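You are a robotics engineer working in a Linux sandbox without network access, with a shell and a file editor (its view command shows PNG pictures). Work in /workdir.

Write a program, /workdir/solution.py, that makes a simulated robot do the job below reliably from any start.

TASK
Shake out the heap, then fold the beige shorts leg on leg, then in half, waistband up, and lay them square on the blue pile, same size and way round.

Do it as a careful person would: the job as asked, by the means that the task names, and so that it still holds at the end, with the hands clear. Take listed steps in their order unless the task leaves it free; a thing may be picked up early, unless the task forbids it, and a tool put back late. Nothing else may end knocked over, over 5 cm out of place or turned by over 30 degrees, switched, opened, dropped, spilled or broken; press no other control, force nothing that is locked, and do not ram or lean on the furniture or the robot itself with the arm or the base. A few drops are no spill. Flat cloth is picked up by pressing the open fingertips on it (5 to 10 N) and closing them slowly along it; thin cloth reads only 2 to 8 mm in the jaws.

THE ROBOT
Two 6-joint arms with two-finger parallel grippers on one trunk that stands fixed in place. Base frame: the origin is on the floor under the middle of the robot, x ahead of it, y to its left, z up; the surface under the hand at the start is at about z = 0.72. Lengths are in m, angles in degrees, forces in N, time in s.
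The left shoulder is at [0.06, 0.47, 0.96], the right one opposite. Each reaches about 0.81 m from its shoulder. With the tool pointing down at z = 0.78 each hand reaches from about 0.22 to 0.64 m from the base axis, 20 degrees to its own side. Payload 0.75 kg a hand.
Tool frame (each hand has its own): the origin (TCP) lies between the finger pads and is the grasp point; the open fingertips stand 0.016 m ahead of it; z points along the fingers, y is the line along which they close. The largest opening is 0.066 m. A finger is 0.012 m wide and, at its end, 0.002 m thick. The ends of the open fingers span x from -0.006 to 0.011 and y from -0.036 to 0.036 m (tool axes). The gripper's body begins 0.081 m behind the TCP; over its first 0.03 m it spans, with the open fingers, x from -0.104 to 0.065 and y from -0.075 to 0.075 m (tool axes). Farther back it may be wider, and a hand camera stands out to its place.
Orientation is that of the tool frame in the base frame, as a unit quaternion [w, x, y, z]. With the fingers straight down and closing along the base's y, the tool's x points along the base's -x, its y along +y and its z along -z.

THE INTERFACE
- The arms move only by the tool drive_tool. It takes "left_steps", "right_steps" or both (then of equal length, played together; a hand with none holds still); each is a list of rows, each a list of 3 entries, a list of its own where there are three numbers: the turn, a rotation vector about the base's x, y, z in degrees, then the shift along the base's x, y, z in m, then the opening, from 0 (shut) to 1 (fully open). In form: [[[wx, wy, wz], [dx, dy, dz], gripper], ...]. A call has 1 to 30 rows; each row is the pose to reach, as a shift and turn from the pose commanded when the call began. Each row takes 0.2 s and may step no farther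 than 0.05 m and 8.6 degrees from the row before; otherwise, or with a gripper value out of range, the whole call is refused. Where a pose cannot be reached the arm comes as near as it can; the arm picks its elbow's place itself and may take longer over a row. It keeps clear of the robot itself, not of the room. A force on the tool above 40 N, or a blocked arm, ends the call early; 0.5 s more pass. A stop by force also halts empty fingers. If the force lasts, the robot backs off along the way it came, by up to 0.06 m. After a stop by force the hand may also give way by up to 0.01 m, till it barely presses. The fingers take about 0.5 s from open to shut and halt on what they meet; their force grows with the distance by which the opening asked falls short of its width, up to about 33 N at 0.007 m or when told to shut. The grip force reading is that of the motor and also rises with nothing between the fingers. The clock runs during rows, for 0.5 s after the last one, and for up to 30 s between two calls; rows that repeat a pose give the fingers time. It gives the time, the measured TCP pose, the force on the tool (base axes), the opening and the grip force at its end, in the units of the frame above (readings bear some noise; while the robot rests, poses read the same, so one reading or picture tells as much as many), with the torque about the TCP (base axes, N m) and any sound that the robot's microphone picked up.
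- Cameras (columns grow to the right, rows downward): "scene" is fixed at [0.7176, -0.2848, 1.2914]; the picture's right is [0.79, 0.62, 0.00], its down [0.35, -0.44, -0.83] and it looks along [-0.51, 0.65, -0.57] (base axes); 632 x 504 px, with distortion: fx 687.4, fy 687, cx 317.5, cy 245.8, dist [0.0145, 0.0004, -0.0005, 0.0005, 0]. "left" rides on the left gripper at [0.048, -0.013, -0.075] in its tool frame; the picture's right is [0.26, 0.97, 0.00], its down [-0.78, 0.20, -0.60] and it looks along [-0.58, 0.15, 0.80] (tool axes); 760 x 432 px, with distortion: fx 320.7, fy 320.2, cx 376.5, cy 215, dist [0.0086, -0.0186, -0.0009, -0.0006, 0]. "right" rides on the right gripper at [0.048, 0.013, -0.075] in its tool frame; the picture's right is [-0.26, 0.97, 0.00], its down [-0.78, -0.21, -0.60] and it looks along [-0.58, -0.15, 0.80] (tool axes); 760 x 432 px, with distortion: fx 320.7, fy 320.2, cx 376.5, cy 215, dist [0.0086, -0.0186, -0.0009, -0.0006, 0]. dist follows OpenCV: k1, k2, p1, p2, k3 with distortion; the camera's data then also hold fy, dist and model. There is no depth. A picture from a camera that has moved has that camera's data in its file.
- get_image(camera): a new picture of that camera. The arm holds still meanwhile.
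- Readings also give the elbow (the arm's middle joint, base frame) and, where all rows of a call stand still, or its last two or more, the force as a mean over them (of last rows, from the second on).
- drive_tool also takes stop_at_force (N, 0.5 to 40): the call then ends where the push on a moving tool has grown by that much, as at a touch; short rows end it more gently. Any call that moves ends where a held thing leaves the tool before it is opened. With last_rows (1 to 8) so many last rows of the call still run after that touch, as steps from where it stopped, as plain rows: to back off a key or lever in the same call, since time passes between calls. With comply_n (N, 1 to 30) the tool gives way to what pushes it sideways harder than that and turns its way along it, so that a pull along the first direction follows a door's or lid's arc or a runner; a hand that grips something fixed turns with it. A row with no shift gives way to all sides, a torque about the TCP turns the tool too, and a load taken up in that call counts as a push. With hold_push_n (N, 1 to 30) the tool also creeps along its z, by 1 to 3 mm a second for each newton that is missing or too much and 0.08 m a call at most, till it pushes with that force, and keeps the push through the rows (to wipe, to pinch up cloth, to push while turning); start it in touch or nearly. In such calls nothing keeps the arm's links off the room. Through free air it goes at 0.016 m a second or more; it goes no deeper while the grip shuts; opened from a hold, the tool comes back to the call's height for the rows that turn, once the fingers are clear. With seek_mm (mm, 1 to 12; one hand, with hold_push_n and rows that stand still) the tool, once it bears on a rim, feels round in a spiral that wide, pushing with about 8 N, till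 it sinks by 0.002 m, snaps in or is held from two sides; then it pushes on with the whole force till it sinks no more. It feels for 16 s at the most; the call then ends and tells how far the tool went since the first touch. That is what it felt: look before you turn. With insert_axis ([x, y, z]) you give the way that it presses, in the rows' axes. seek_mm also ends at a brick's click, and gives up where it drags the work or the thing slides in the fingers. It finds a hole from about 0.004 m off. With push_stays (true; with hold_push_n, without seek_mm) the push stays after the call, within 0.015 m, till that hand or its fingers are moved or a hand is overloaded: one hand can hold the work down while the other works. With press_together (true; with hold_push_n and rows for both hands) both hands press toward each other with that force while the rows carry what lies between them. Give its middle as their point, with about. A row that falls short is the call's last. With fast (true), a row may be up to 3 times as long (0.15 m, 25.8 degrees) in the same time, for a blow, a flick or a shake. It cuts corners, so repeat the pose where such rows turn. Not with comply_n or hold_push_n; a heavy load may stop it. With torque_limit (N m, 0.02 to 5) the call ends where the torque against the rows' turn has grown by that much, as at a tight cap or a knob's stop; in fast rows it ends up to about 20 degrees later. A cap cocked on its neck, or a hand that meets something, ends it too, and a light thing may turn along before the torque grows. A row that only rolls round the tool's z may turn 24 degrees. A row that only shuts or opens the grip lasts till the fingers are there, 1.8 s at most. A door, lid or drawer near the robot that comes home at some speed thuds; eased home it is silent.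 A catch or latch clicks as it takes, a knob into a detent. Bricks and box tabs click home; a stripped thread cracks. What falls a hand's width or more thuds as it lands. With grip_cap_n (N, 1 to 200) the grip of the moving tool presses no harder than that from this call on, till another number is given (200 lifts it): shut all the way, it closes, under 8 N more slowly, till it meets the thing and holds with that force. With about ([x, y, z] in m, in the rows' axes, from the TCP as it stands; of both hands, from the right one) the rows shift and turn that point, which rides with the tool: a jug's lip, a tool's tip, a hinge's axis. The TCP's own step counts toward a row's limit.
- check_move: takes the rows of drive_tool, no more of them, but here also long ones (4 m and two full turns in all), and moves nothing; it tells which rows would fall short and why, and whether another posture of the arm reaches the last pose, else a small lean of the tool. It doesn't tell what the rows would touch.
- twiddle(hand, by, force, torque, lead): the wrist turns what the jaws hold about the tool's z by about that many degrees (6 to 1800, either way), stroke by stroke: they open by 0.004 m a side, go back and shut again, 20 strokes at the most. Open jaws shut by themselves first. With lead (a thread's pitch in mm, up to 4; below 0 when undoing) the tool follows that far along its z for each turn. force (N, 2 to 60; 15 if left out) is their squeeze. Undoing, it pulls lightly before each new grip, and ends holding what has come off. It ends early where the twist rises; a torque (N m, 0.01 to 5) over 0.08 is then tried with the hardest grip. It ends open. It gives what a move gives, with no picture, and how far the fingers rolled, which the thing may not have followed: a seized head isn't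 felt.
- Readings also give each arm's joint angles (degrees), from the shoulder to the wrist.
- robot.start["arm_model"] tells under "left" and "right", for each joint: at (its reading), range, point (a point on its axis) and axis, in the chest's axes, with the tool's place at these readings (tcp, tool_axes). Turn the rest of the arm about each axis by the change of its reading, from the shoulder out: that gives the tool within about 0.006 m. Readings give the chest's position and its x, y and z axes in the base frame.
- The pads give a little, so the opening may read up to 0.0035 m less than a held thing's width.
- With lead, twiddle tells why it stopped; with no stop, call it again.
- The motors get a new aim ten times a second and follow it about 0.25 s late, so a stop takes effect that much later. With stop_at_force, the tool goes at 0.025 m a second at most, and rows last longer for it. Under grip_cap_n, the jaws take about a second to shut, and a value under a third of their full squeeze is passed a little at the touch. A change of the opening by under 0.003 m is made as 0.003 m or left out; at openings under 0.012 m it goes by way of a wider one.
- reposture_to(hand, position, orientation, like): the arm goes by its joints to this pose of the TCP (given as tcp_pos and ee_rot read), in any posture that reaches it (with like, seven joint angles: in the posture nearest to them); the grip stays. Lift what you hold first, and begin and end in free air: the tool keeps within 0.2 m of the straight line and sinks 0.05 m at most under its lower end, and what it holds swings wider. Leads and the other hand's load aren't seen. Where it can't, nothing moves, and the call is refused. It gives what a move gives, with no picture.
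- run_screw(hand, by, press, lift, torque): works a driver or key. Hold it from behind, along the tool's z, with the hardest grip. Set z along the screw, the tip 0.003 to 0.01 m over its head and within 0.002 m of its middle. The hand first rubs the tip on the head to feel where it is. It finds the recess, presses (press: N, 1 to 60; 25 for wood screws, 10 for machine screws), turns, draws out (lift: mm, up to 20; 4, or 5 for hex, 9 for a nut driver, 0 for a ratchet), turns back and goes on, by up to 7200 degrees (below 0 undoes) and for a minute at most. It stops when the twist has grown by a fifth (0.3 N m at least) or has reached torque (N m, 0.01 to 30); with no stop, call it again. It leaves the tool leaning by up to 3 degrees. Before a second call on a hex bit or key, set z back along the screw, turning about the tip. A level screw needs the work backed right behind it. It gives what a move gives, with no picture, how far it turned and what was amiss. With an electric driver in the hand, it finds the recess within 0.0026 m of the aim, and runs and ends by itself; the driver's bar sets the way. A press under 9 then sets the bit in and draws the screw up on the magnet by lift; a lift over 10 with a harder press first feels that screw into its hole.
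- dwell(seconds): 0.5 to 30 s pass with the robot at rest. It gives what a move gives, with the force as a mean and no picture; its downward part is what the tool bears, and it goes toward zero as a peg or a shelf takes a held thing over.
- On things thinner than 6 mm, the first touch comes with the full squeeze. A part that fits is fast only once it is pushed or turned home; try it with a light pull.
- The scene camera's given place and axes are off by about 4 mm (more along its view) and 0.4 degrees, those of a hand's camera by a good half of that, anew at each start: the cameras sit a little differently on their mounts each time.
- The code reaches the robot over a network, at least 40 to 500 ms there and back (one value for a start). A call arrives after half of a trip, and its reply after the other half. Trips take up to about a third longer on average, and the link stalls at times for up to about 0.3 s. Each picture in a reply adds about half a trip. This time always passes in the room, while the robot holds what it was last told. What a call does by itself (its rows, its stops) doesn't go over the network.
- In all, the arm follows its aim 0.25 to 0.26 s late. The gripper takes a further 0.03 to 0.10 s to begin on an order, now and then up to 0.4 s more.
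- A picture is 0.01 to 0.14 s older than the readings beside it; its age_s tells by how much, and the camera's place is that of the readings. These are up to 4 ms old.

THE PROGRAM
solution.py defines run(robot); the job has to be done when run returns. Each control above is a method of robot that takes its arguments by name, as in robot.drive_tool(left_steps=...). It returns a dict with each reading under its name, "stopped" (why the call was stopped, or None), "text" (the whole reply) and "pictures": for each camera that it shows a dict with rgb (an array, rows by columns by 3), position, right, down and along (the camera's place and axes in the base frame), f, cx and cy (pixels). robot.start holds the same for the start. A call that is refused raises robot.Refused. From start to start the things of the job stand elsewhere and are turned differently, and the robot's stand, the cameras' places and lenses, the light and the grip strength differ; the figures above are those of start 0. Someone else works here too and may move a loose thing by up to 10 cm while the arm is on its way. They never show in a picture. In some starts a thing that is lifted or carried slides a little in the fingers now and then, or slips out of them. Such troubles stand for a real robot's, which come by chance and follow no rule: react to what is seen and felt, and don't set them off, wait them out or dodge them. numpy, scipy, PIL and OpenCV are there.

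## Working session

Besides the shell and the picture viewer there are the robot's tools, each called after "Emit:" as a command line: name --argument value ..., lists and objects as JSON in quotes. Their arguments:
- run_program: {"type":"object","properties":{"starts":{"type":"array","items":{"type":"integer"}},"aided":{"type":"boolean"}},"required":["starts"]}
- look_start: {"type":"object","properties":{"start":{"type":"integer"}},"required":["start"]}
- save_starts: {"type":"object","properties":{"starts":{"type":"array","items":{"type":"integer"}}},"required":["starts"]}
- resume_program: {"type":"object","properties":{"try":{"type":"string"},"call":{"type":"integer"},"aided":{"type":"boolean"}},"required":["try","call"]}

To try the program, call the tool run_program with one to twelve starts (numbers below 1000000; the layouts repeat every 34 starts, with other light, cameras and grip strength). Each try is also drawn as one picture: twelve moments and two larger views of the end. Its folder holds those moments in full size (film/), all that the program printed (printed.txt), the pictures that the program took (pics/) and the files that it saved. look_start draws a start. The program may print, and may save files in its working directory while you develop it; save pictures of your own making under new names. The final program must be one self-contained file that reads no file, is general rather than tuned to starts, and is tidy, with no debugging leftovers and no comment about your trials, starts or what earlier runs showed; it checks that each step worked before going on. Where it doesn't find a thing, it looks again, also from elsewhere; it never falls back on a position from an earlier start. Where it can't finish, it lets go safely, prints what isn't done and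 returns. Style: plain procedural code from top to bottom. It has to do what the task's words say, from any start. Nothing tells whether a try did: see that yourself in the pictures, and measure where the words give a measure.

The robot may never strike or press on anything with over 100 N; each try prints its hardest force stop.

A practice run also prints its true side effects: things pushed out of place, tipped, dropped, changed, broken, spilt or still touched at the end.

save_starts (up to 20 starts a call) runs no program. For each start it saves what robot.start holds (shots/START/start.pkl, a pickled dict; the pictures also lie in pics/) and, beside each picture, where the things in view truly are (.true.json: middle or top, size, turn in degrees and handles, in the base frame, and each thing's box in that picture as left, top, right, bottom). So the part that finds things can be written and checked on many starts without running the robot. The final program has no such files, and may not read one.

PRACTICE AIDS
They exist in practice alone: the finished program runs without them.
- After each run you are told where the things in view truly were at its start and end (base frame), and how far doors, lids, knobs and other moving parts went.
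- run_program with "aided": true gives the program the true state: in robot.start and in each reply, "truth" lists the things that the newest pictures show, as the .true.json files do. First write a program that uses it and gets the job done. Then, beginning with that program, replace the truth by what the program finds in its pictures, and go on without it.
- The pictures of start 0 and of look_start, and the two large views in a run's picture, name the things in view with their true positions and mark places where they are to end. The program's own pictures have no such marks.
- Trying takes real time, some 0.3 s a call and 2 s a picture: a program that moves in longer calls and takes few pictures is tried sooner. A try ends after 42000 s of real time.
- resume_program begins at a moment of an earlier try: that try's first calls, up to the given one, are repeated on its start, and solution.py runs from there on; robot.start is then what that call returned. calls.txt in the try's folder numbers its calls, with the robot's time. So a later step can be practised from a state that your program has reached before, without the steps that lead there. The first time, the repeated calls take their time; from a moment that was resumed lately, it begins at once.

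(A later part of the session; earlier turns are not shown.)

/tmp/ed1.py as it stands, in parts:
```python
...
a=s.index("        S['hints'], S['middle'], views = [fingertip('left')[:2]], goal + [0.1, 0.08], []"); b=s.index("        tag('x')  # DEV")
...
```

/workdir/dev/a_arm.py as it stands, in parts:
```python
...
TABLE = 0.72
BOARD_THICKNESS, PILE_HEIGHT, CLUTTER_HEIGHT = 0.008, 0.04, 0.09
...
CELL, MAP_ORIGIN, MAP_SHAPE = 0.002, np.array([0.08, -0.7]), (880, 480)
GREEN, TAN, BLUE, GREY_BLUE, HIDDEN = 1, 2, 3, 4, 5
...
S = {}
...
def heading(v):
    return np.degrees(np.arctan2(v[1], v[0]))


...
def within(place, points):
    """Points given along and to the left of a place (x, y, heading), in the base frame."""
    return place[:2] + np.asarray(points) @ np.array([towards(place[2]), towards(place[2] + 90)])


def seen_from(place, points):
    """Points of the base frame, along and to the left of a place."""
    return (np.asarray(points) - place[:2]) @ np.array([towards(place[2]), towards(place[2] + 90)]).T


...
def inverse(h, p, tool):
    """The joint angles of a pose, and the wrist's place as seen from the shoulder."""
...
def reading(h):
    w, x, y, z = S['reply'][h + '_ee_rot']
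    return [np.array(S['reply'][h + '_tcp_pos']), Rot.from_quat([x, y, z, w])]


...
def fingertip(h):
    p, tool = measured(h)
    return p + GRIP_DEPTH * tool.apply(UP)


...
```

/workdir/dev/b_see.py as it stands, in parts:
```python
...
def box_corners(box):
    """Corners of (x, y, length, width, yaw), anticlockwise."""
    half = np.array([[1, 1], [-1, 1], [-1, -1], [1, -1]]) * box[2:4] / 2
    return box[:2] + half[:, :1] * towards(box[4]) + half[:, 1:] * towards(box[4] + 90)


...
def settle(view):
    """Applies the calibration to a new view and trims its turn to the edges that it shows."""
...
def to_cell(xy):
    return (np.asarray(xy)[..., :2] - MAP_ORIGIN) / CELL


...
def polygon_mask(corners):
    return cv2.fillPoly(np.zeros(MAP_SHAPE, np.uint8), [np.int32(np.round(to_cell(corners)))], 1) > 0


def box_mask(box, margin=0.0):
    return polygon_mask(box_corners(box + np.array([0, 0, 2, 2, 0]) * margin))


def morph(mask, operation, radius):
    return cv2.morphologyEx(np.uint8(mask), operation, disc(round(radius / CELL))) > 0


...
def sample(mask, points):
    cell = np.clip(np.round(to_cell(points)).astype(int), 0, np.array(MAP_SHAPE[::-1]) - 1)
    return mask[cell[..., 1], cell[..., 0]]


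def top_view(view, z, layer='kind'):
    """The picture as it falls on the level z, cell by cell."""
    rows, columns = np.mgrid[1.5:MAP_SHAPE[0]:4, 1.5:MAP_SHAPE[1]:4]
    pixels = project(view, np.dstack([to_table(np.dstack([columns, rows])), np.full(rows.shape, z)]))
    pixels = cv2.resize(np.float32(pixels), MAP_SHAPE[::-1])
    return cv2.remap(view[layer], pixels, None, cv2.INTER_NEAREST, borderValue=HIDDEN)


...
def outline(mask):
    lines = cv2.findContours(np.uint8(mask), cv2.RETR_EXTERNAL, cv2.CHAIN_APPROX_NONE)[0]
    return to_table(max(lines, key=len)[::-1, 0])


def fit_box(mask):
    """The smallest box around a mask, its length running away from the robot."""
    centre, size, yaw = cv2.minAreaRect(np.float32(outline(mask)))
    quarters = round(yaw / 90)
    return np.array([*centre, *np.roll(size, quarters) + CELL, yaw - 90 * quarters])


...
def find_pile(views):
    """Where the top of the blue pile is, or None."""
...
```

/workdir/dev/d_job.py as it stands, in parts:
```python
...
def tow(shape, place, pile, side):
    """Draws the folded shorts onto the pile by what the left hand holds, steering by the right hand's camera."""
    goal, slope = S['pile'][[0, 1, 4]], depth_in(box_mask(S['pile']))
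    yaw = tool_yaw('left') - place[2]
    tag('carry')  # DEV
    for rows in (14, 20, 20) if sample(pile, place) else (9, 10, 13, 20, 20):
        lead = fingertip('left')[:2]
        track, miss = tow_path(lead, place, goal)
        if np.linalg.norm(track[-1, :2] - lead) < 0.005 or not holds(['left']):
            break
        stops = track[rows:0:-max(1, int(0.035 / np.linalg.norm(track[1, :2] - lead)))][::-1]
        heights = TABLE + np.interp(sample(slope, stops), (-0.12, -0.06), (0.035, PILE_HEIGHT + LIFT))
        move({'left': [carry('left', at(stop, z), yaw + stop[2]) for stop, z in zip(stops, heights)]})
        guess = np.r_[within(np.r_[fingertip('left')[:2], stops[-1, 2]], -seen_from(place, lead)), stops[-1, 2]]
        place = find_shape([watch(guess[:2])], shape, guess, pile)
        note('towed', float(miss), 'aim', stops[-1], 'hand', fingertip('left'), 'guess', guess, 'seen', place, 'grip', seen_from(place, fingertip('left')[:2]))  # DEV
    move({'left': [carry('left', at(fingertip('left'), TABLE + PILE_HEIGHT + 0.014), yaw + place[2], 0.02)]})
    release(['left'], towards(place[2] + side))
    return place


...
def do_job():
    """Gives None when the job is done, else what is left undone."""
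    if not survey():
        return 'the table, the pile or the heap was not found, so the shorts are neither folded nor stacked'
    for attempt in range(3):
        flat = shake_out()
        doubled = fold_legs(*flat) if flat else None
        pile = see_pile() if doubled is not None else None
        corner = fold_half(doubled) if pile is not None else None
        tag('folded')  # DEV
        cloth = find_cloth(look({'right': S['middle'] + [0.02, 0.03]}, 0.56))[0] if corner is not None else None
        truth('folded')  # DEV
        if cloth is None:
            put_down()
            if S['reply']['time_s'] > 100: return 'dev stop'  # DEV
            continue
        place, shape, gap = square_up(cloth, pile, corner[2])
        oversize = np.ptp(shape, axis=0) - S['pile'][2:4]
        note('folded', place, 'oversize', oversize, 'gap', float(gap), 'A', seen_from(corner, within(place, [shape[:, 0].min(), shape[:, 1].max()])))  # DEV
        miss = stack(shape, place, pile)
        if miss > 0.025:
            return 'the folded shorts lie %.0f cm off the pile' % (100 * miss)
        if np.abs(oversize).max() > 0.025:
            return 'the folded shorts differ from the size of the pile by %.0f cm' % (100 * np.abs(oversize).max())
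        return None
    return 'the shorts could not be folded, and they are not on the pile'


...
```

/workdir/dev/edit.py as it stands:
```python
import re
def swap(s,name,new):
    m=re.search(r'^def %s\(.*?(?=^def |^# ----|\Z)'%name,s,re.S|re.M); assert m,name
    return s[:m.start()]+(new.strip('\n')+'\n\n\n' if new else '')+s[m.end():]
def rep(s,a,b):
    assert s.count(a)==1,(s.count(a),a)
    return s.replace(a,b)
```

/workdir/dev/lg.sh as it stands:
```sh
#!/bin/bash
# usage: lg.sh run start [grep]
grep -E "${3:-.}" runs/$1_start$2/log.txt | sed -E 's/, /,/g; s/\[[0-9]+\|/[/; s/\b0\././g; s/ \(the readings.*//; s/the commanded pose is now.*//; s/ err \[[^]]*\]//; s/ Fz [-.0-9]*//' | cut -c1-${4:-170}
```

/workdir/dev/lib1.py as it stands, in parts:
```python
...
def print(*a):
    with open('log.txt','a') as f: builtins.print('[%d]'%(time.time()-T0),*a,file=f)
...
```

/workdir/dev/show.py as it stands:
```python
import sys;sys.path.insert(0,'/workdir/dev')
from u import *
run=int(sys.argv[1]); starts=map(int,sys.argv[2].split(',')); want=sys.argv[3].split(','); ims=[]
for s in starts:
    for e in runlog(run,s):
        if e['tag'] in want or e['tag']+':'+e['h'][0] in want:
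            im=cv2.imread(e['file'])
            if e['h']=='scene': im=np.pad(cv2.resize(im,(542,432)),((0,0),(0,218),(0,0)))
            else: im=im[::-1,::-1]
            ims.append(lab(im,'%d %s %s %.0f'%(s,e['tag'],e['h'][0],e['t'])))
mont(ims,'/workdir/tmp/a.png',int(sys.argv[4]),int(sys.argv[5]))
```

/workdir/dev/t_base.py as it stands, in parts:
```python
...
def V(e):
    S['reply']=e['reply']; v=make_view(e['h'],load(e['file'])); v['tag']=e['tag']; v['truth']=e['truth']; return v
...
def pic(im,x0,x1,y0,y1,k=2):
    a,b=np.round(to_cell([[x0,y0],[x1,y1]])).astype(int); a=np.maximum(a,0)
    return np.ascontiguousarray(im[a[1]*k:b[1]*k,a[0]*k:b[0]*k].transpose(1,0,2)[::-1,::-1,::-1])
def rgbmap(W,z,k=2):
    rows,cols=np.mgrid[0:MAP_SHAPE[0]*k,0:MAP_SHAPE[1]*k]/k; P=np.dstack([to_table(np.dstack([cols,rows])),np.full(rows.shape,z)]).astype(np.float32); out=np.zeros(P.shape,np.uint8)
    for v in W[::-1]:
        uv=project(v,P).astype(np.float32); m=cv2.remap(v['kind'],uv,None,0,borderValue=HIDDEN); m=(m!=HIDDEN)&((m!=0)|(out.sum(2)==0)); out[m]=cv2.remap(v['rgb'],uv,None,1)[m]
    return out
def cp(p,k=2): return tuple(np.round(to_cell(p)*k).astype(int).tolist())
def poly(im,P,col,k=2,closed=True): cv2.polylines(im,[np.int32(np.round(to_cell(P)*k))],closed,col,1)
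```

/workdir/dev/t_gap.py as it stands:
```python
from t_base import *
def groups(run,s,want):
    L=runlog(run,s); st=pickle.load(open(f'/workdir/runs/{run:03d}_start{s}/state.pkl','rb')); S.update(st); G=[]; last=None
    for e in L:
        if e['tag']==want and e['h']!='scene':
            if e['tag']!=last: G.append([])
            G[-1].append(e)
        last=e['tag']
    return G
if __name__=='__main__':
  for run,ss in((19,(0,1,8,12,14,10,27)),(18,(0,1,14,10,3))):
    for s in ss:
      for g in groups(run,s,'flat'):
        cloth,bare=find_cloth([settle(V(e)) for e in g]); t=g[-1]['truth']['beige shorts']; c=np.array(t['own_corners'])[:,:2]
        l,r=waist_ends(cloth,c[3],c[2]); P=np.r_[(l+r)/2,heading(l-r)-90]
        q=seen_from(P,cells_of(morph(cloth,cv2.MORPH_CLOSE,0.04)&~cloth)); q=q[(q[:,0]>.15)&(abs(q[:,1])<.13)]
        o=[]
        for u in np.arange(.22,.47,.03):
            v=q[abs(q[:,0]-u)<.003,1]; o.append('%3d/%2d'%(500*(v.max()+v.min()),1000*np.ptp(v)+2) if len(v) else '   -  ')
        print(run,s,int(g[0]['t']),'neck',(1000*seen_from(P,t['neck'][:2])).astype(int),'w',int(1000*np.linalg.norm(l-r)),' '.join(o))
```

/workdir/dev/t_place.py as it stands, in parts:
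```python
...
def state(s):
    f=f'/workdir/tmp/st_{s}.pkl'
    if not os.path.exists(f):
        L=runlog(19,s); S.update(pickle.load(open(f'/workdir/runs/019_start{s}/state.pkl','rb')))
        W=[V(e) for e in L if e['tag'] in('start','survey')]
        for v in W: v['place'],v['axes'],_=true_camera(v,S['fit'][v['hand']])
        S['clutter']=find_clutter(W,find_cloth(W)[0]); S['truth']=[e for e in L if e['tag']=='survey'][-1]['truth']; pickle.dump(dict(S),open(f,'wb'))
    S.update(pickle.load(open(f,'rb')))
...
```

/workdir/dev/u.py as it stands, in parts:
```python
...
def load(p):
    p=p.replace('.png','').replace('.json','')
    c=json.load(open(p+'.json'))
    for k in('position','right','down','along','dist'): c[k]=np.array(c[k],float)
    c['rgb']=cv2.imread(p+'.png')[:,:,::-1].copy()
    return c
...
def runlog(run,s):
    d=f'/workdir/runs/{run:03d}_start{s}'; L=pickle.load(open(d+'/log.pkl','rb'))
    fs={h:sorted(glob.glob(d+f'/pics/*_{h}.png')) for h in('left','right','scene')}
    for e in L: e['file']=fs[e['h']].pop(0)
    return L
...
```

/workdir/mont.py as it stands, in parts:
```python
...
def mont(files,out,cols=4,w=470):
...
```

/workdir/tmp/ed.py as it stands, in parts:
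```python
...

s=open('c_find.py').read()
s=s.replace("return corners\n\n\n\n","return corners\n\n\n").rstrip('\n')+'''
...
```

```bash
cd /workdir/dev; cat > t_tow.py <<'E'
from t_base import *
IDEAL=np.array([[.19,-.3],[.272,-.185],[.277,-.01]])
def kabsch(P,Q):
    p,q=P-P.mean(0),Q-Q.mean(0); a=np.degrees(np.arctan2((p[:,0]*q[:,1]-p[:,1]*q[:,0]).sum(),(p*q).sum())); return np.r_[within(np.r_[Q.mean(0),a],-P.mean(0)),a]
if __name__=='__main__':
 run=int(sys.argv[1])
 for s in map(int,sys.argv[2].split(',')):
    L=runlog(run,s); S.update(pickle.load(open(f'/workdir/runs/{run:03d}_start{s}/state.pkl','rb'))); A=np.r_[box_corners(S['pile'])[1],S['pile'][4]]; print('start',s,(A*[1000,1000,1]).round())
    for e in L:
        if e['tag'] in('folded','carry','final'):
            t=e['truth']['beige shorts']; c=np.array(t['own_corners'])[:,:2]; q=seen_from(A,[(c[0]+c[1])/2,(c[2]+c[3])/2,t['neck'][:2]]); S['reply']=e['reply']; h=seen_from(A,fingertip('left')[:2]); k=kabsch(IDEAL,q)
            print(' ',e['tag'],int(e['t']),'H,W,N',(q*1000).astype(int).tolist(),'pose',(k*[1000,1000,1]).astype(int),'hand',(h*1000).astype(int),'in cloth',(seen_from(k,h)*1000).astype(int),'d',(np.linalg.norm(q-h,axis=1)*1000).astype(int), (seen_from(A,np.array(t['corners'])[:,:2])*1000).astype(int).tolist() if e['tag']=='final' else '')
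E
python3 t_tow.py 21 0,14,10,27 | sed 's/, /,/g;s/  */ /g'
```

```text
start 0 [239. 659. 14.]
 folded 170 H,W,N [[110,-638],[206,-671],[347,-581]] pose [ 243 -334 -60] hand [ 197 -381] in cloth [ 18 -63] d [271 289 249] 
 carry 177 H,W,N [[223,-417],[323,-433],[451,-327]] pose [312 -97 -52] hand [ 294 -158] in cloth [ 37 -52] d [268 276 230] 
 carry 179 H,W,N [[279,-361],[369,-302],[409,-140]] pose [155 -46 -14] hand [175 -98] in cloth [ 32 -45] d [281 280 237] 
 carry 182 H,W,N [[269,-295],[316,-218],[306,-57]] pose [ 33 -55 6] hand [ 60 -94] in cloth [ 22 -41] d [289 284 248] 
 carry 184 H,W,N [[224,-272],[262,-190],[228,-29]] pose [-41 -66 14] hand [ -8 -88] in cloth [ 26 -29] d [296 290 244] 
 carry 185 H,W,N [[216,-270],[258,-191],[227,-29]] pose [-43 -58 13] hand [-10 -82] in cloth [ 26 -30] d [294 289 243] 
 final 194 H,W,N [[216,-269],[259,-191],[227,-28]] pose [-42 -57 12] hand [ 143 -279] in cloth [ 132 -257] d [ 73 145 264] [[-36,-61],[31,-322],[225,-276],[227,-16]]
 carry 209 H,W,N [[198,-271],[252,-191],[225,-24]] pose [-45 -40 9] hand [ -1 -57] in cloth [ 40 -23] d [292 286 228] 
 carry 210 H,W,N [[193,-269],[247,-190],[225,-24]] pose [-45 -34 8] hand [ -7 -53] in cloth [ 35 -24] d [295 289 234] 
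 final 220 H,W,N [[193,-269],[246,-190],[224,-23]] pose [-46 -35 8] hand [ 140 -269] in cloth [ 149 -259] d [ 53 132 259] [[-41,-41],[-2,-288],[203,-277],[226,-12]]
start 14 [258. 657. 6.]
 folded 189 H,W,N [[170,-665],[279,-656],[381,-528]] pose [ 197 -331 -40] hand [ 213 -380] in cloth [ 43 -27] d [288 284 224] 
 carry 198 H,W,N [[191,-441],[302,-437],[410,-312]] pose [ 234 -108 -43] hand [ 257 -165] in cloth [ 55 -26] d [283 275 212] 
 carry 201 H,W,N [[244,-355],[332,-294],[375,-136]] pose [121 -39 -14] hand [175 -74] in cloth [ 60 -20] d [289 271 210] 
 carry 203 H,W,N [[248,-306],[301,-222],[294,-62]] pose [ 21 -54 5] hand [ 75 -74] in cloth [ 52 -24] d [288 269 218] 
 carry 205 H,W,N [[210,-283],[266,-189],[231,-30]] pose [-38 -55 11] hand [ 18 -63] in cloth [ 54 -19] d [291 277 215] 
 carry 206 H,W,N [[205,-281],[262,-190],[230,-29]] pose [-39 -49 10] hand [ 17 -58] in cloth [ 53 -19] d [291 278 215] 
 final 216 H,W,N [[204,-281],[261,-190],[229,-27]] pose [-40 -49 10] hand [ 154 -269] in cloth [ 151 -252] d [ 51 132 253] [[-31,-51],[48,-319],[218,-285],[232,-12]]
start 10 [273. 625. 0.]
 folded 175 H,W,N [[246,-660],[336,-633],[442,-487]] pose [ 225 -321 -33] hand [ 225 -374] in cloth [ 29 -43] d [287 281 244] 
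 carry 183 H,W,N [[234,-453],[329,-430],[447,-294]] pose [ 242 -112 -37] hand [ 243 -160] in cloth [ 30 -38] d [293 283 243] 
 carry 187 H,W,N [[283,-351],[352,-277],[393,-108]] pose [124 -45 -8] hand [154 -73] in cloth [ 34 -23] d [305 283 240] 
 carry 189 H,W,N [[276,-288],[312,-191],[267,-19]] pose [ 0 -84 17] hand [ 32 -100] in cloth [ 25 -24] d [308 294 248] 
 carry 192 H,W,N [[223,-276],[270,-179],[242,-2]] pose [-29 -42 11] hand [ -1 -50] in cloth [ 26 -13] d [318 300 247] 
 carry 193 H,W,N [[218,-276],[270,-179],[242,-1]] pose [-29 -37 11] hand [ 2 -44] in cloth [ 30 -12] d [317 300 243] 
 final 202 H,W,N [[219,-276],[270,-179],[242,-1]] pose [-29 -38 11] hand [ 152 -273] in cloth [ 133 -265] d [ 66 150 285] [[0,-39],[49,-303],[218,-303],[242,-1]]
 carry 217 H,W,N [[213,-275],[262,-174],[237,2]] pose [-35 -34 11] hand [ 2 -45] in cloth [ 35 -17] d [312 290 239] 
 carry 218 H,W,N [[201,-274],[256,-173],[238,3]] pose [-36 -21 8] hand [ 0 -33] in cloth [ 34 -17] d [313 291 240] 
 final 227 H,W,N [[201,-274],[256,-173],[239,3]] pose [-35 -20 8] hand [ 137 -278] in cloth [ 133 -279] d [ 63 158 299] [[0,-16],[30,-287],[198,-301],[239,3]]
start 27 [248. 694. -2.]
 folded 180 H,W,N [[259,-647],[393,-651],[491,-504]] pose [ 306 -314 -41] hand [ 281 -388] in cloth [ 30 -73] d [259 285 240] 
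 carry 188 H,W,N [[259,-647],[393,-649],[490,-504]] pose [ 305 -313 -41] hand [ 278 -388] in cloth [ 28 -74] d [259 285 242] 
 carry 192 H,W,N [[258,-395],[388,-384],[481,-234]] pose [280 -57 -37] hand [ 278 -137] in cloth [ 47 -64] d [258 270 224] 
 carry 196 H,W,N [[306,-324],[380,-234],[356,-58]] pose [ 86 -65 5] hand [ 138 -105] in cloth [ 48 -44] d [276 273 222] 
 carry 197 H,W,N [[241,-283],[300,-187],[252,-17]] pose [-13 -61 13] hand [ 29 -94] in cloth [ 33 -42] d [284 286 236] 
 carry 198 H,W,N [[241,-283],[299,-187],[252,-17]] pose [-14 -61 13] hand [ 30 -96] in cloth [ 34 -44] d [282 284 235] 
 final 207 H,W,N [[241,-283],[300,-188],[252,-16]] pose [-13 -61 13] hand [ 189 -259] in cloth [ 149 -240] d [ 57 132 251] [[-4,-96],[72,-337],[308,-185],[252,-16]]
```

```bash
cd /workdir; for s in 17 5 3; do echo == $s; dev/lg.sh 021 $s 'survey|hang W|corner \*|WRONG|STOPPED|no tool' 130 | head -16; done; echo; for r in 020 021; do for s in 0 1 6 8 12 14 10 21 3 5 17 27; do echo -n "$s:"; grep -h 'hang W2' runs/${r}_start$s/log.txt | awk '{printf "%s,",$4}'; echo -n " "; done; echo; done; python3 dev/show.py 021 17,5 fan3,fan16,fan26 6 330
```

```text
== 17
[10.6] survey .183 [-.236,.196] [.382,.393,.275,.312,-11.81] [-.1,-.1,-.4,.5,1.7,-2.3] [-.3,-.1,.4,1.4,.1,1.2]
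[19.5]    corner * [.355,-.097] 99 round 1.5 runs [.058,.058] span .0
[34.6] hang W2az -144 H1 -29 H2 -155
[60.2] hang W2az -54 H1 68 H2 -34
[84.4] STOPPED None row 1 (row 1: joint 6 at its end (1 is at the shoulder); short by .012 m and 1.0 degrees) [1,2,3,4]
[86.2] STOPPED None row 6 (row 6: joint 6 at its end (1 is at the shoulder); short by .012 m and .0 degrees) [3,6,9]
[87.7] hang W2az -169 H1 -35 H2 -177
[113.7] STOPPED None row 3 (row 3: joint 6 at its end (1 is at the shoulder); short by .072 m and 13.0 degrees) [8,13,16]
[114.6] STOPPED None row 1 (row 1: joint 6 at its end (1 is at the shoulder); short by .033 m and 13.0 degrees) [6,12]
[115.4] STOPPED None row 1 (row 1: joint 6 at its end (1 is at the shoulder); short by .034 m and 14.0 degrees) [6]
[116.3] STOPPED None row 1 (row 1: joint 6 at its end (1 is at the shoulder); short by .004 m and 7.0 degrees) [3,6,8,10]
[117.1] STOPPED None row 1 (row 1: joint 6 at its end (1 is at the shoulder); short by .006 m and 7.0 degrees) [3,5,7]
[118.5] STOPPED None row 1 (row 1: joint 6 at its end (1 is at the shoulder); short by .018 m and .0 degrees) [2,4]
== 5
[9.7] survey .186 [-.286,.16] [.44,.371,.272,.31,-21.413] [-.1,-.2,.3,-.4,.1,-4.3] [-1.2,-.2,.9,3.6,-1.0,4.8]
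[18.6]    corner * [.557,.014] 95 round 2.5 runs [.08,.04] span .0
[18.6]    corner * [.541,-.135] 116 round 5.8 runs [.038,.07] span .0
[35.3] hang W2az 149 H1 32 H2 142
[60.0] hang W2az -134 H1 56 H2 -110
[83.3] STOPPED None row 1 (row 1: joint 6 at its end (1 is at the shoulder); short by .025 m and .0 degrees) [1,2,3,4]
[85.9] hang W2az -178 H1 11 H2 -145
[99.1] VISION WRONG [.283,.114]
[110.7] STOPPED None row 1 (row 1: joint 6 at its end (1 is at the shoulder); short by .004 m and 3.0 degrees) [13]
[111.6] STOPPED None row 1 (row 1: joint 6 at its end (1 is at the shoulder); short by .037 m and 19.0 degrees) [12]
[116.8] STOPPED None row 1 (row 1: joint 6 at its end (1 is at the shoulder); short by .041 m and 24.0 degrees) [11,12,13,14,18,21
[117.8] STOPPED None row 1 (row 1: joint 6 at its end (1 is at the shoulder); short by .024 m and 15.0 degrees) [14,17,20,27,31,33
[118.6] STOPPED None row 1 (row 1: joint 6 at its end (1 is at the shoulder); short by .024 m and 19.0 degrees) [11,14,21,25,27]
[119.9] STOPPED None row 1 (row 1: joint 6 at its end (1 is at the shoulder); short by .003 m and 7.0 degrees) [3,6,8,10]
[121.2] STOPPED None row 1 (row 1: joint 6 at its end (1 is at the shoulder); short by .01 m and 7.0 degrees) [3,5,8]
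[122.5] STOPPED None row 1 (row 1: joint 6 at its end (1 is at the shoulder); short by .011 m and 1.0 degrees) [2,5]
== 3
[10.1] survey .186 [-.31,.227] [.455,.43,.272,.309,14.036] [1.0,-.3,.3,-2.9,-1.8,-2.0] [1.2,.2,-.0,-3.6,-.7,1.8]
[19.0]    corner * [.562,.018] 94 round 2.8 runs [.08,.04] span .0
[37.4]    corner * [.56,.028] 109 round 4.0 runs [.048,.042] span .0
[37.4] VISION WRONG [.424,-.173]
[54.3] hang W2az -174 H1 18 H2 155
[64.1]    corner * [.332,.071] 101 round 4.6 runs [.13,.036] span .309

0:171, 1:-139, 6:-115, 8:-160, 12:-173, 14:175, 10:-127, 21:155, 3:-174, 5:175,-107, 17:-142, 27:-166, 
0:-174, 1:161, 6:-99, 8:-173, 12:177, 14:-110, 10:-101, 21:164, 3:-174, 5:149,-134,-178, 17:-144,-54,-169, 27:-106, 
```

View /workdir/tmp/a.png

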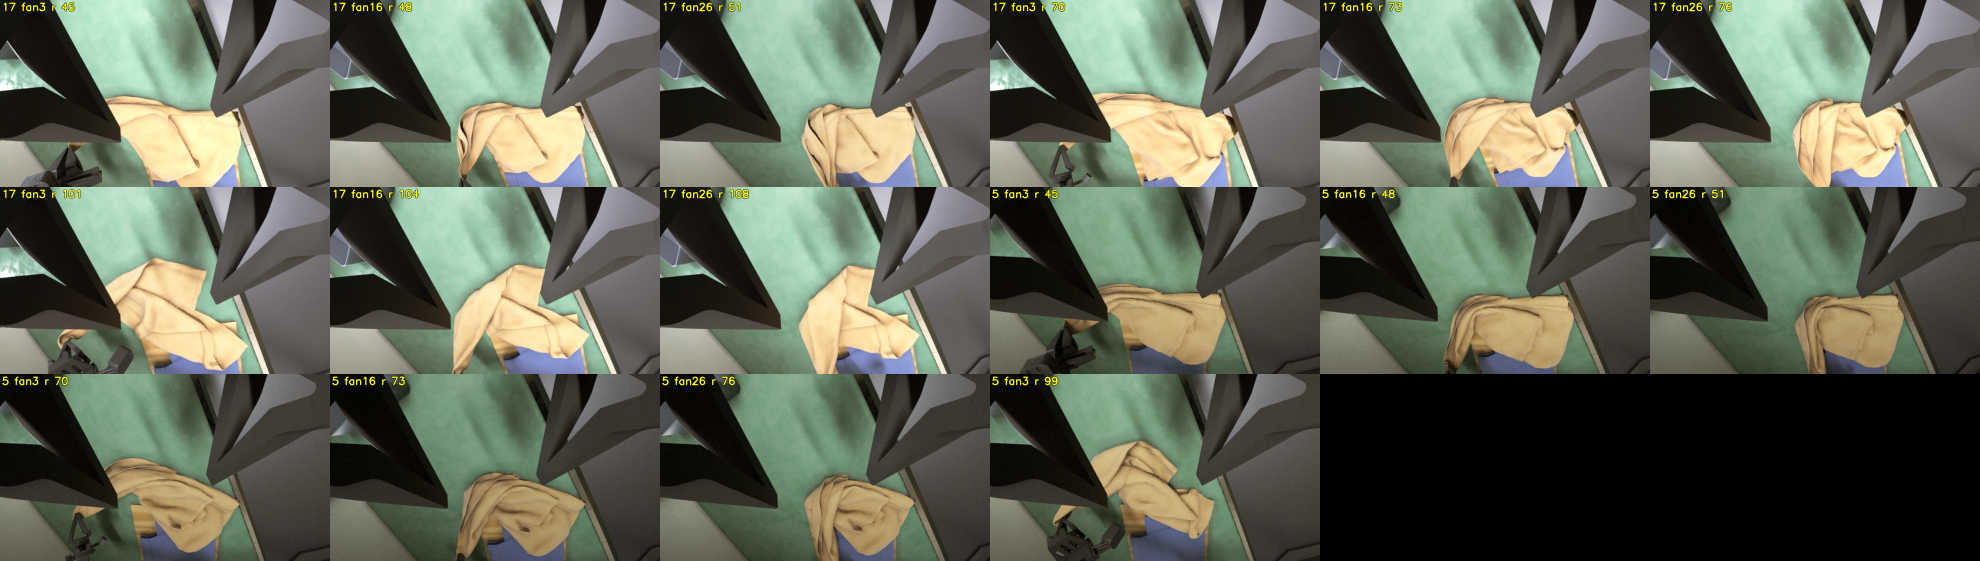

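```bash
cd /workdir/dev; cat > t_fan.py <<'E'
from t_gap import *
run=int(sys.argv[1]); ims=[]
for s in map(int,sys.argv[2].split(',')):
  for tg in sys.argv[3].split(','):
   for g in groups(run,s,tg):
    W=[settle(V(e)) for e in g]; t=g[-1]['truth']['beige shorts']; im=rgbmap(W,.728)
    for i,p in enumerate(t['own_corners']+[t['neck']]): cv2.circle(im,cp(p),6,[(255,255,0),(0,255,255),(255,0,0),(255,0,255),(0,0,255)][i],2)
    ims.append(lab(pic(im,.12,.72,-.13,.42),'%d %s %d'%(s,tg,g[0]['t'])))
mont(ims,'/workdir/tmp/a.png',int(sys.argv[4]),int(sys.argv[5]))
E
python3 t_fan.py 21 17,5,3,12,10,27,0,1,14,21 fan3 7 275
python3 - <<'E'
import json,glob
for n in range(34):
    T={}
    for f in glob.glob(f'/workdir/shots/{n}/**/*.true.json',recursive=True):
        d=json.load(open(f)); d=d if isinstance(d,list) else d.get('things',[])
        for t in d: T[t['name']]=t
    g=lambda k: ('%.2f,%.2f/%d'%(*T[k]['centre'][:2],T[k].get('yaw',0))) if k in T else '-'
    print(n,g('beige shorts'),g('pile board'),g('folded blue shorts'),g('work basket'),end=' | ')
E
```

```text
0 0.45,0.13/0 0.42,0.55/-76 0.42,0.55/-77 0.55,-0.25/-9 | 1 0.41,0.09/0 0.41,0.54/-92 0.41,0.54/-93 0.60,-0.24/-16 | 2 0.46,-0.06/0 - - 0.63,-0.39/-24 | 3 0.45,-0.02/0 - 0.46,0.42/-75 0.64,-0.42/-3 | 4 0.45,0.03/0 - 0.39,0.46/-86 - | 5 0.45,-0.02/0 0.45,0.38/-111 0.45,0.38/-112 - | 6 0.41,0.19/0 0.40,0.64/-75 0.40,0.64/-76 0.57,-0.13/-9 | 7 0.45,0.18/0 0.39,0.61/-79 0.39,0.61/-80 0.63,-0.23/-3 | 8 0.45,0.08/0 0.39,0.54/-87 0.40,0.54/-88 0.58,-0.29/5 | 9 0.45,-0.02/0 - 0.46,0.42/-79 - | 10 0.46,0.04/0 - 0.42,0.46/-89 0.59,-0.28/-9 | 11 0.45,0.13/0 - 0.39,0.52/-90 0.66,-0.24/7 | 12 0.45,0.03/0 0.41,0.42/-101 0.41,0.42/-103 0.65,-0.32/-17 | 13 0.51,0.09/0 - - - | 14 0.46,0.09/0 0.41,0.52/-84 0.42,0.52/-86 -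 | 15 0.46,0.09/0 - - 0.56,-0.24/9 | 16 0.51,0.09/0 - 0.49,0.57/-79 - | 17 0.46,-0.06/0 0.39,0.39/-102 0.39,0.39/-103 - | 18 0.46,0.04/0 - 0.47,0.51/-86 - | 19 0.45,0.13/0 0.45,0.59/-104 0.45,0.59/-106 0.64,-0.25/10 | 20 0.45,0.18/0 0.44,0.58/-87 0.44,0.58/-88 0.65,-0.19/12 | 21 0.40,0.18/0 0.41,0.65/-94 0.41,0.65/-95 0.53,-0.19/8 | 22 0.46,-0.06/0 - - - | 23 0.46,0.09/0 0.46,0.53/-78 0.47,0.53/-79 0.65,-0.28/4 | 24 0.50,0.08/0 - - - | 25 0.46,0.09/0 - - 0.66,-0.23/23 | 26 0.45,0.03/0 - - - | 27 0.41,0.04/0 - - 0.56,-0.32/7 | 28 0.45,0.08/0 - 0.43,0.51/-79 0.61,-0.26/26 | 29 0.45,0.18/0 0.46,0.62/-71 0.46,0.63/-73 0.56,-0.20/5 | 30 0.45,0.08/0 0.39,0.47/-101 0.39,0.47/-103 - | 31 0.46,0.04/0 0.43,0.54/-107 0.43,0.54/-108 0.60,-0.26/-21 | 32 0.46,0.04/0 - - - | 33 0.45,0.18/0 0.43,0.58/-83 0.43,0.58/-85 0.64,-0.19/-13 | 
```

View /workdir/tmp/a.png

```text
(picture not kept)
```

```bash
cd /workdir/dev; cp d_job.py d_job_021.py; cp c_find.py c_find_021.py; cp a_arm.py a_arm_021.py; python3 - <<'E'
from edit import *
s=open('c_find.py').read()
s=swap(s,'square_up','')
s=swap(s,'find_shape','''def cloth_evidence(views, level):
    """Cell by cell, 1 where the views show cloth at this level, -1 where they show none, 0 where they can't tell."""
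    seen = np.zeros(MAP_SHAPE, np.float32)
    for view in views:
        kind, eye = top_view(view, level), view['place']
        board, top = (polygon_mask(eye[:2] + (line - eye[:2]) * (eye[2] - level) / (eye[2] - TABLE - height))
                      for line, height in ((box_corners(S['fit']['board']), BOARD_THICKNESS),
                                           (within(S['goal'], S['shape']), PILE_HEIGHT)))
        wood = morph(board & ~top, cv2.MORPH_DILATE, 0.006)
        seen += np.float32((kind == TAN) & ~wood) - np.isin(kind, (GREEN, BLUE))
    return np.clip(seen, -1, 1)


def find_shape(views, guess, pivot, stiffness):
    """The place near guess of cloth with the pile's outline; it turns freely about pivot, and shifts against stiffness."""
    on_pile = sample(box_mask(S['pile']), within(guess, 0.7 * S['shape'])).mean()
    seen = cv2.GaussianBlur(cloth_evidence(views, TABLE + 0.012 + PILE_HEIGHT * on_pile), (0, 0), 4)
    half, span, fits = 125, 35, []
    patch = cv2.getRectSubPix(seen, (2 * (half + span) + 1,) * 2, tuple(to_cell(guess)))
    shifts = (np.mgrid[:2 * span + 1, :2 * span + 1][::-1].reshape(2, -1).T - span) * CELL
    for turn in range(-25, 26):
        line = np.int32(np.round(within(np.array([half, half, guess[2] + turn]), S['shape'] / CELL)))
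        stencil = cv2.fillPoly(np.zeros((2 * half + 1,) * 2, np.float32), [line], 1)
        swing = within(np.r_[pivot, turn], guess[:2] - pivot) - guess[:2]
        score = cv2.matchTemplate(patch, stencil, cv2.TM_CCORR).ravel() - stiffness * ((shifts - swing) ** 2).sum(1) / CELL ** 2
        fits.append((score.max() - 0.3 * turn ** 2, guess + np.r_[shifts[score.argmax()], turn]))
    return max(fits, key=lambda fit: fit[0])[1]
''')
open('c_find.py','w').write(s.rstrip('\n')+'\n')
E
cat > t_shape.py <<'E'
from t_tow import *
from t_gap import groups
run=int(sys.argv[1]); ims=[]; rng=np.random.default_rng(0)
for s in map(int,sys.argv[2].split(',')):
    pile=find_pile([settle(V(e)) for e in groups(run,s,'pile')[-1]]); S['pile']=fit_box(pile); S['goal']=S['pile'][[0,1,4]]; S['shape']=seen_from(S['goal'],outline(pile)); A=seen_from(S['goal'],box_corners(S['pile'])[1]); out=[]
    for g in groups(run,s,'folded')+[[e] for e in groups(run,s,'carry')[0]]+groups(run,s,'end')[:1]:
        W=[settle(V(e)) for e in g]; t=g[-1]['truth']['beige shorts']; c=np.array(t['own_corners'])[:,:2]; k=kabsch(IDEAL+A,np.array([(c[0]+c[1])/2,(c[2]+c[3])/2,t['neck'][:2]])); tg=g[0]['tag']
        if tg=='end': guess=S['goal']; p=find_shape(W,guess,guess[:2],.3)
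        else: h=fingertip('left')[:2]; a=k[2]-10; guess=np.r_[within(np.r_[h,a],-A-[.033,-.02]),a]; p=find_shape(W,guess,h,1 if tg=='folded' else 8)
        out.append('%s %s'%(tg[0],((p-k)*[1000,1000,1]).round().astype(int).tolist())+(' g%s'%((seen_from(p,h)-A)*1000).round() if tg=='folded' else ''))
        if tg!='carry':
            im=rgbmap(W,.772 if tg=='end' else .732); poly(im,within(p,S['shape']),(255,0,0)); poly(im,within(k,S['shape']),(255,255,0)); im=np.pad(im,((0,200),(0,200),(0,0))); ims.append(lab(cv2.resize(pic(im,p[0]-.24,p[0]+.24,p[1]-.24,p[1]+.24),(480,480)),str(s)))
    print(s,' '.join(out).replace(', ',','))
mont(ims,'/workdir/tmp/a.png',4,400)
E
time python3 t_shape.py 21 0,14,10,27
```

```text
0 f [-13,-10,3] g[ 25. -41.] c [-6,-17,4] c [23,5,10] c [8,12,10] c [5,6,4] c [7,6,4] e [-6,1,-2]
14 f [9,-1,-2] g[ 31. -35.] c [1,-9,-4] c [18,-1,-3] c [25,10,2] c [17,10,-1] c [17,8,-2] e [4,9,-1]
10 f [2,-10,-2] g[ 18. -41.] c [1,-8,3] c [5,-4,-1] c [5,10,4] c [-1,4,0] c [0,4,-1] e [0,3,-7]
27 f [-8,-20,5] g[ 32. -44.] c [-16,-28,7] c [-9,-27,4] c [17,-9,0] c [11,-7,3] c [10,-9,3] e [-7,-6,-1]
real	0m8.060s
user	0m7.660s
sys	0m0.660s
```

View /workdir/tmp/a.png

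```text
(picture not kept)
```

```bash
cd /workdir/dev; python3 - <<'E'
from t_base import *
for s in (0,14,10,27,1):
    L=runlog(21,s); S.update(pickle.load(open(f'/workdir/runs/021_start{s}/state.pkl','rb')))
    e=[e for e in L if e['tag']=='folded'][0]; S['reply']=e['reply']; print(s,e['reply']['left_joint angles'],inverse('left',*reading('left'))[0].round(),S['fit']['left'][6:].round(1))
    e=[e for e in L if e['tag']=='line'][1]; S['reply']=e['reply']; a,b=fingertip('left'),fingertip('right'); P=np.r_[a[:2],heading(b-a)]; t=e['truth']['beige shorts']; c=np.array(t['own_corners']+[t['neck']])
    print('   hang (along, off, drop)',(np.c_[seen_from(P,c[:,:2]),a[2]-c[:,2]]*1000).astype(int).tolist(),int(1000*np.linalg.norm(a-b)))
st=pickle.load(open('/workdir/shots/0/start.pkl','rb')); m=st['arm_model']['left']; print([j['range'] for j in (m['joints'] if 'joints' in m else [])] or {k:v for k,v in m.items() if k=='range'})
E
```

```text
0 [15.8, 31.5, 0.0, 115.4, -9.2, 0.7, 78.7] [-16.  31. 116.  14.   1. -83.] [-0.4  0.1  0.2  0.5  0.4  1.7]
   hang (along, off, drop) [[221, -30, 197], [226, 9, 174], [135, 24, 267], [181, 46, 222], [-2, 74, 239]] 211
14 [19.7, 29.8, 0.0, 116.6, -19.2, 1.3, 88.4] [-20.  30. 117.  22.   1. -91.] [-0.8  0.2 -0.4  3.4  0.3  0. ]
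   hang (along, off, drop) [[204, -24, 232], [215, 9, 196], [122, 2, 261], [188, 59, 219], [15, 68, 219]] 201
10 [28.6, 29.1, 0.0, 114.9, -45.4, 2.4, 140.8] [ -29.   29.  115.   44.    3. -139.] [ 0.4  0.5 -0.6  0.8  2.8 -0.2]
   hang (along, off, drop) [[236, -16, 200], [224, 14, 178], [156, 4, 256], [191, 70, 218], [10, 82, 228]] 200
27 [20.2, 31.4, 0.0, 114.4, -34.8, 1.4, 107.8] [ -20.   31.  115.   34.    1. -107.] [-1.   0.6 -0.5  3.3  1.  -2.3]
   hang (along, off, drop) [[213, -15, 182], [216, 22, 191], [141, 29, 260], [155, 67, 227], [-7, 92, 220]] 211
1 [22.7, 29.5, 0.0, 118.7, -21.9, 1.3, 89.8] [-23.  29. 119.  23.   1. -90.] [ 0.1  0.1 -0.6 -1.4 -1.1 -2.6]
   hang (along, off, drop) [[117, -86, 163], [157, -53, 203], [120, -1, 283], [173, 47, 240], [-4, 46, 264]] 165
{'range': [[-175.0, 175.0], [-104.0, 70.0], [0.0, 0.0], [2.0, 178.0], [-175.0, 175.0], [-105.0, 126.0], [-175.0, 175.0]]}
```

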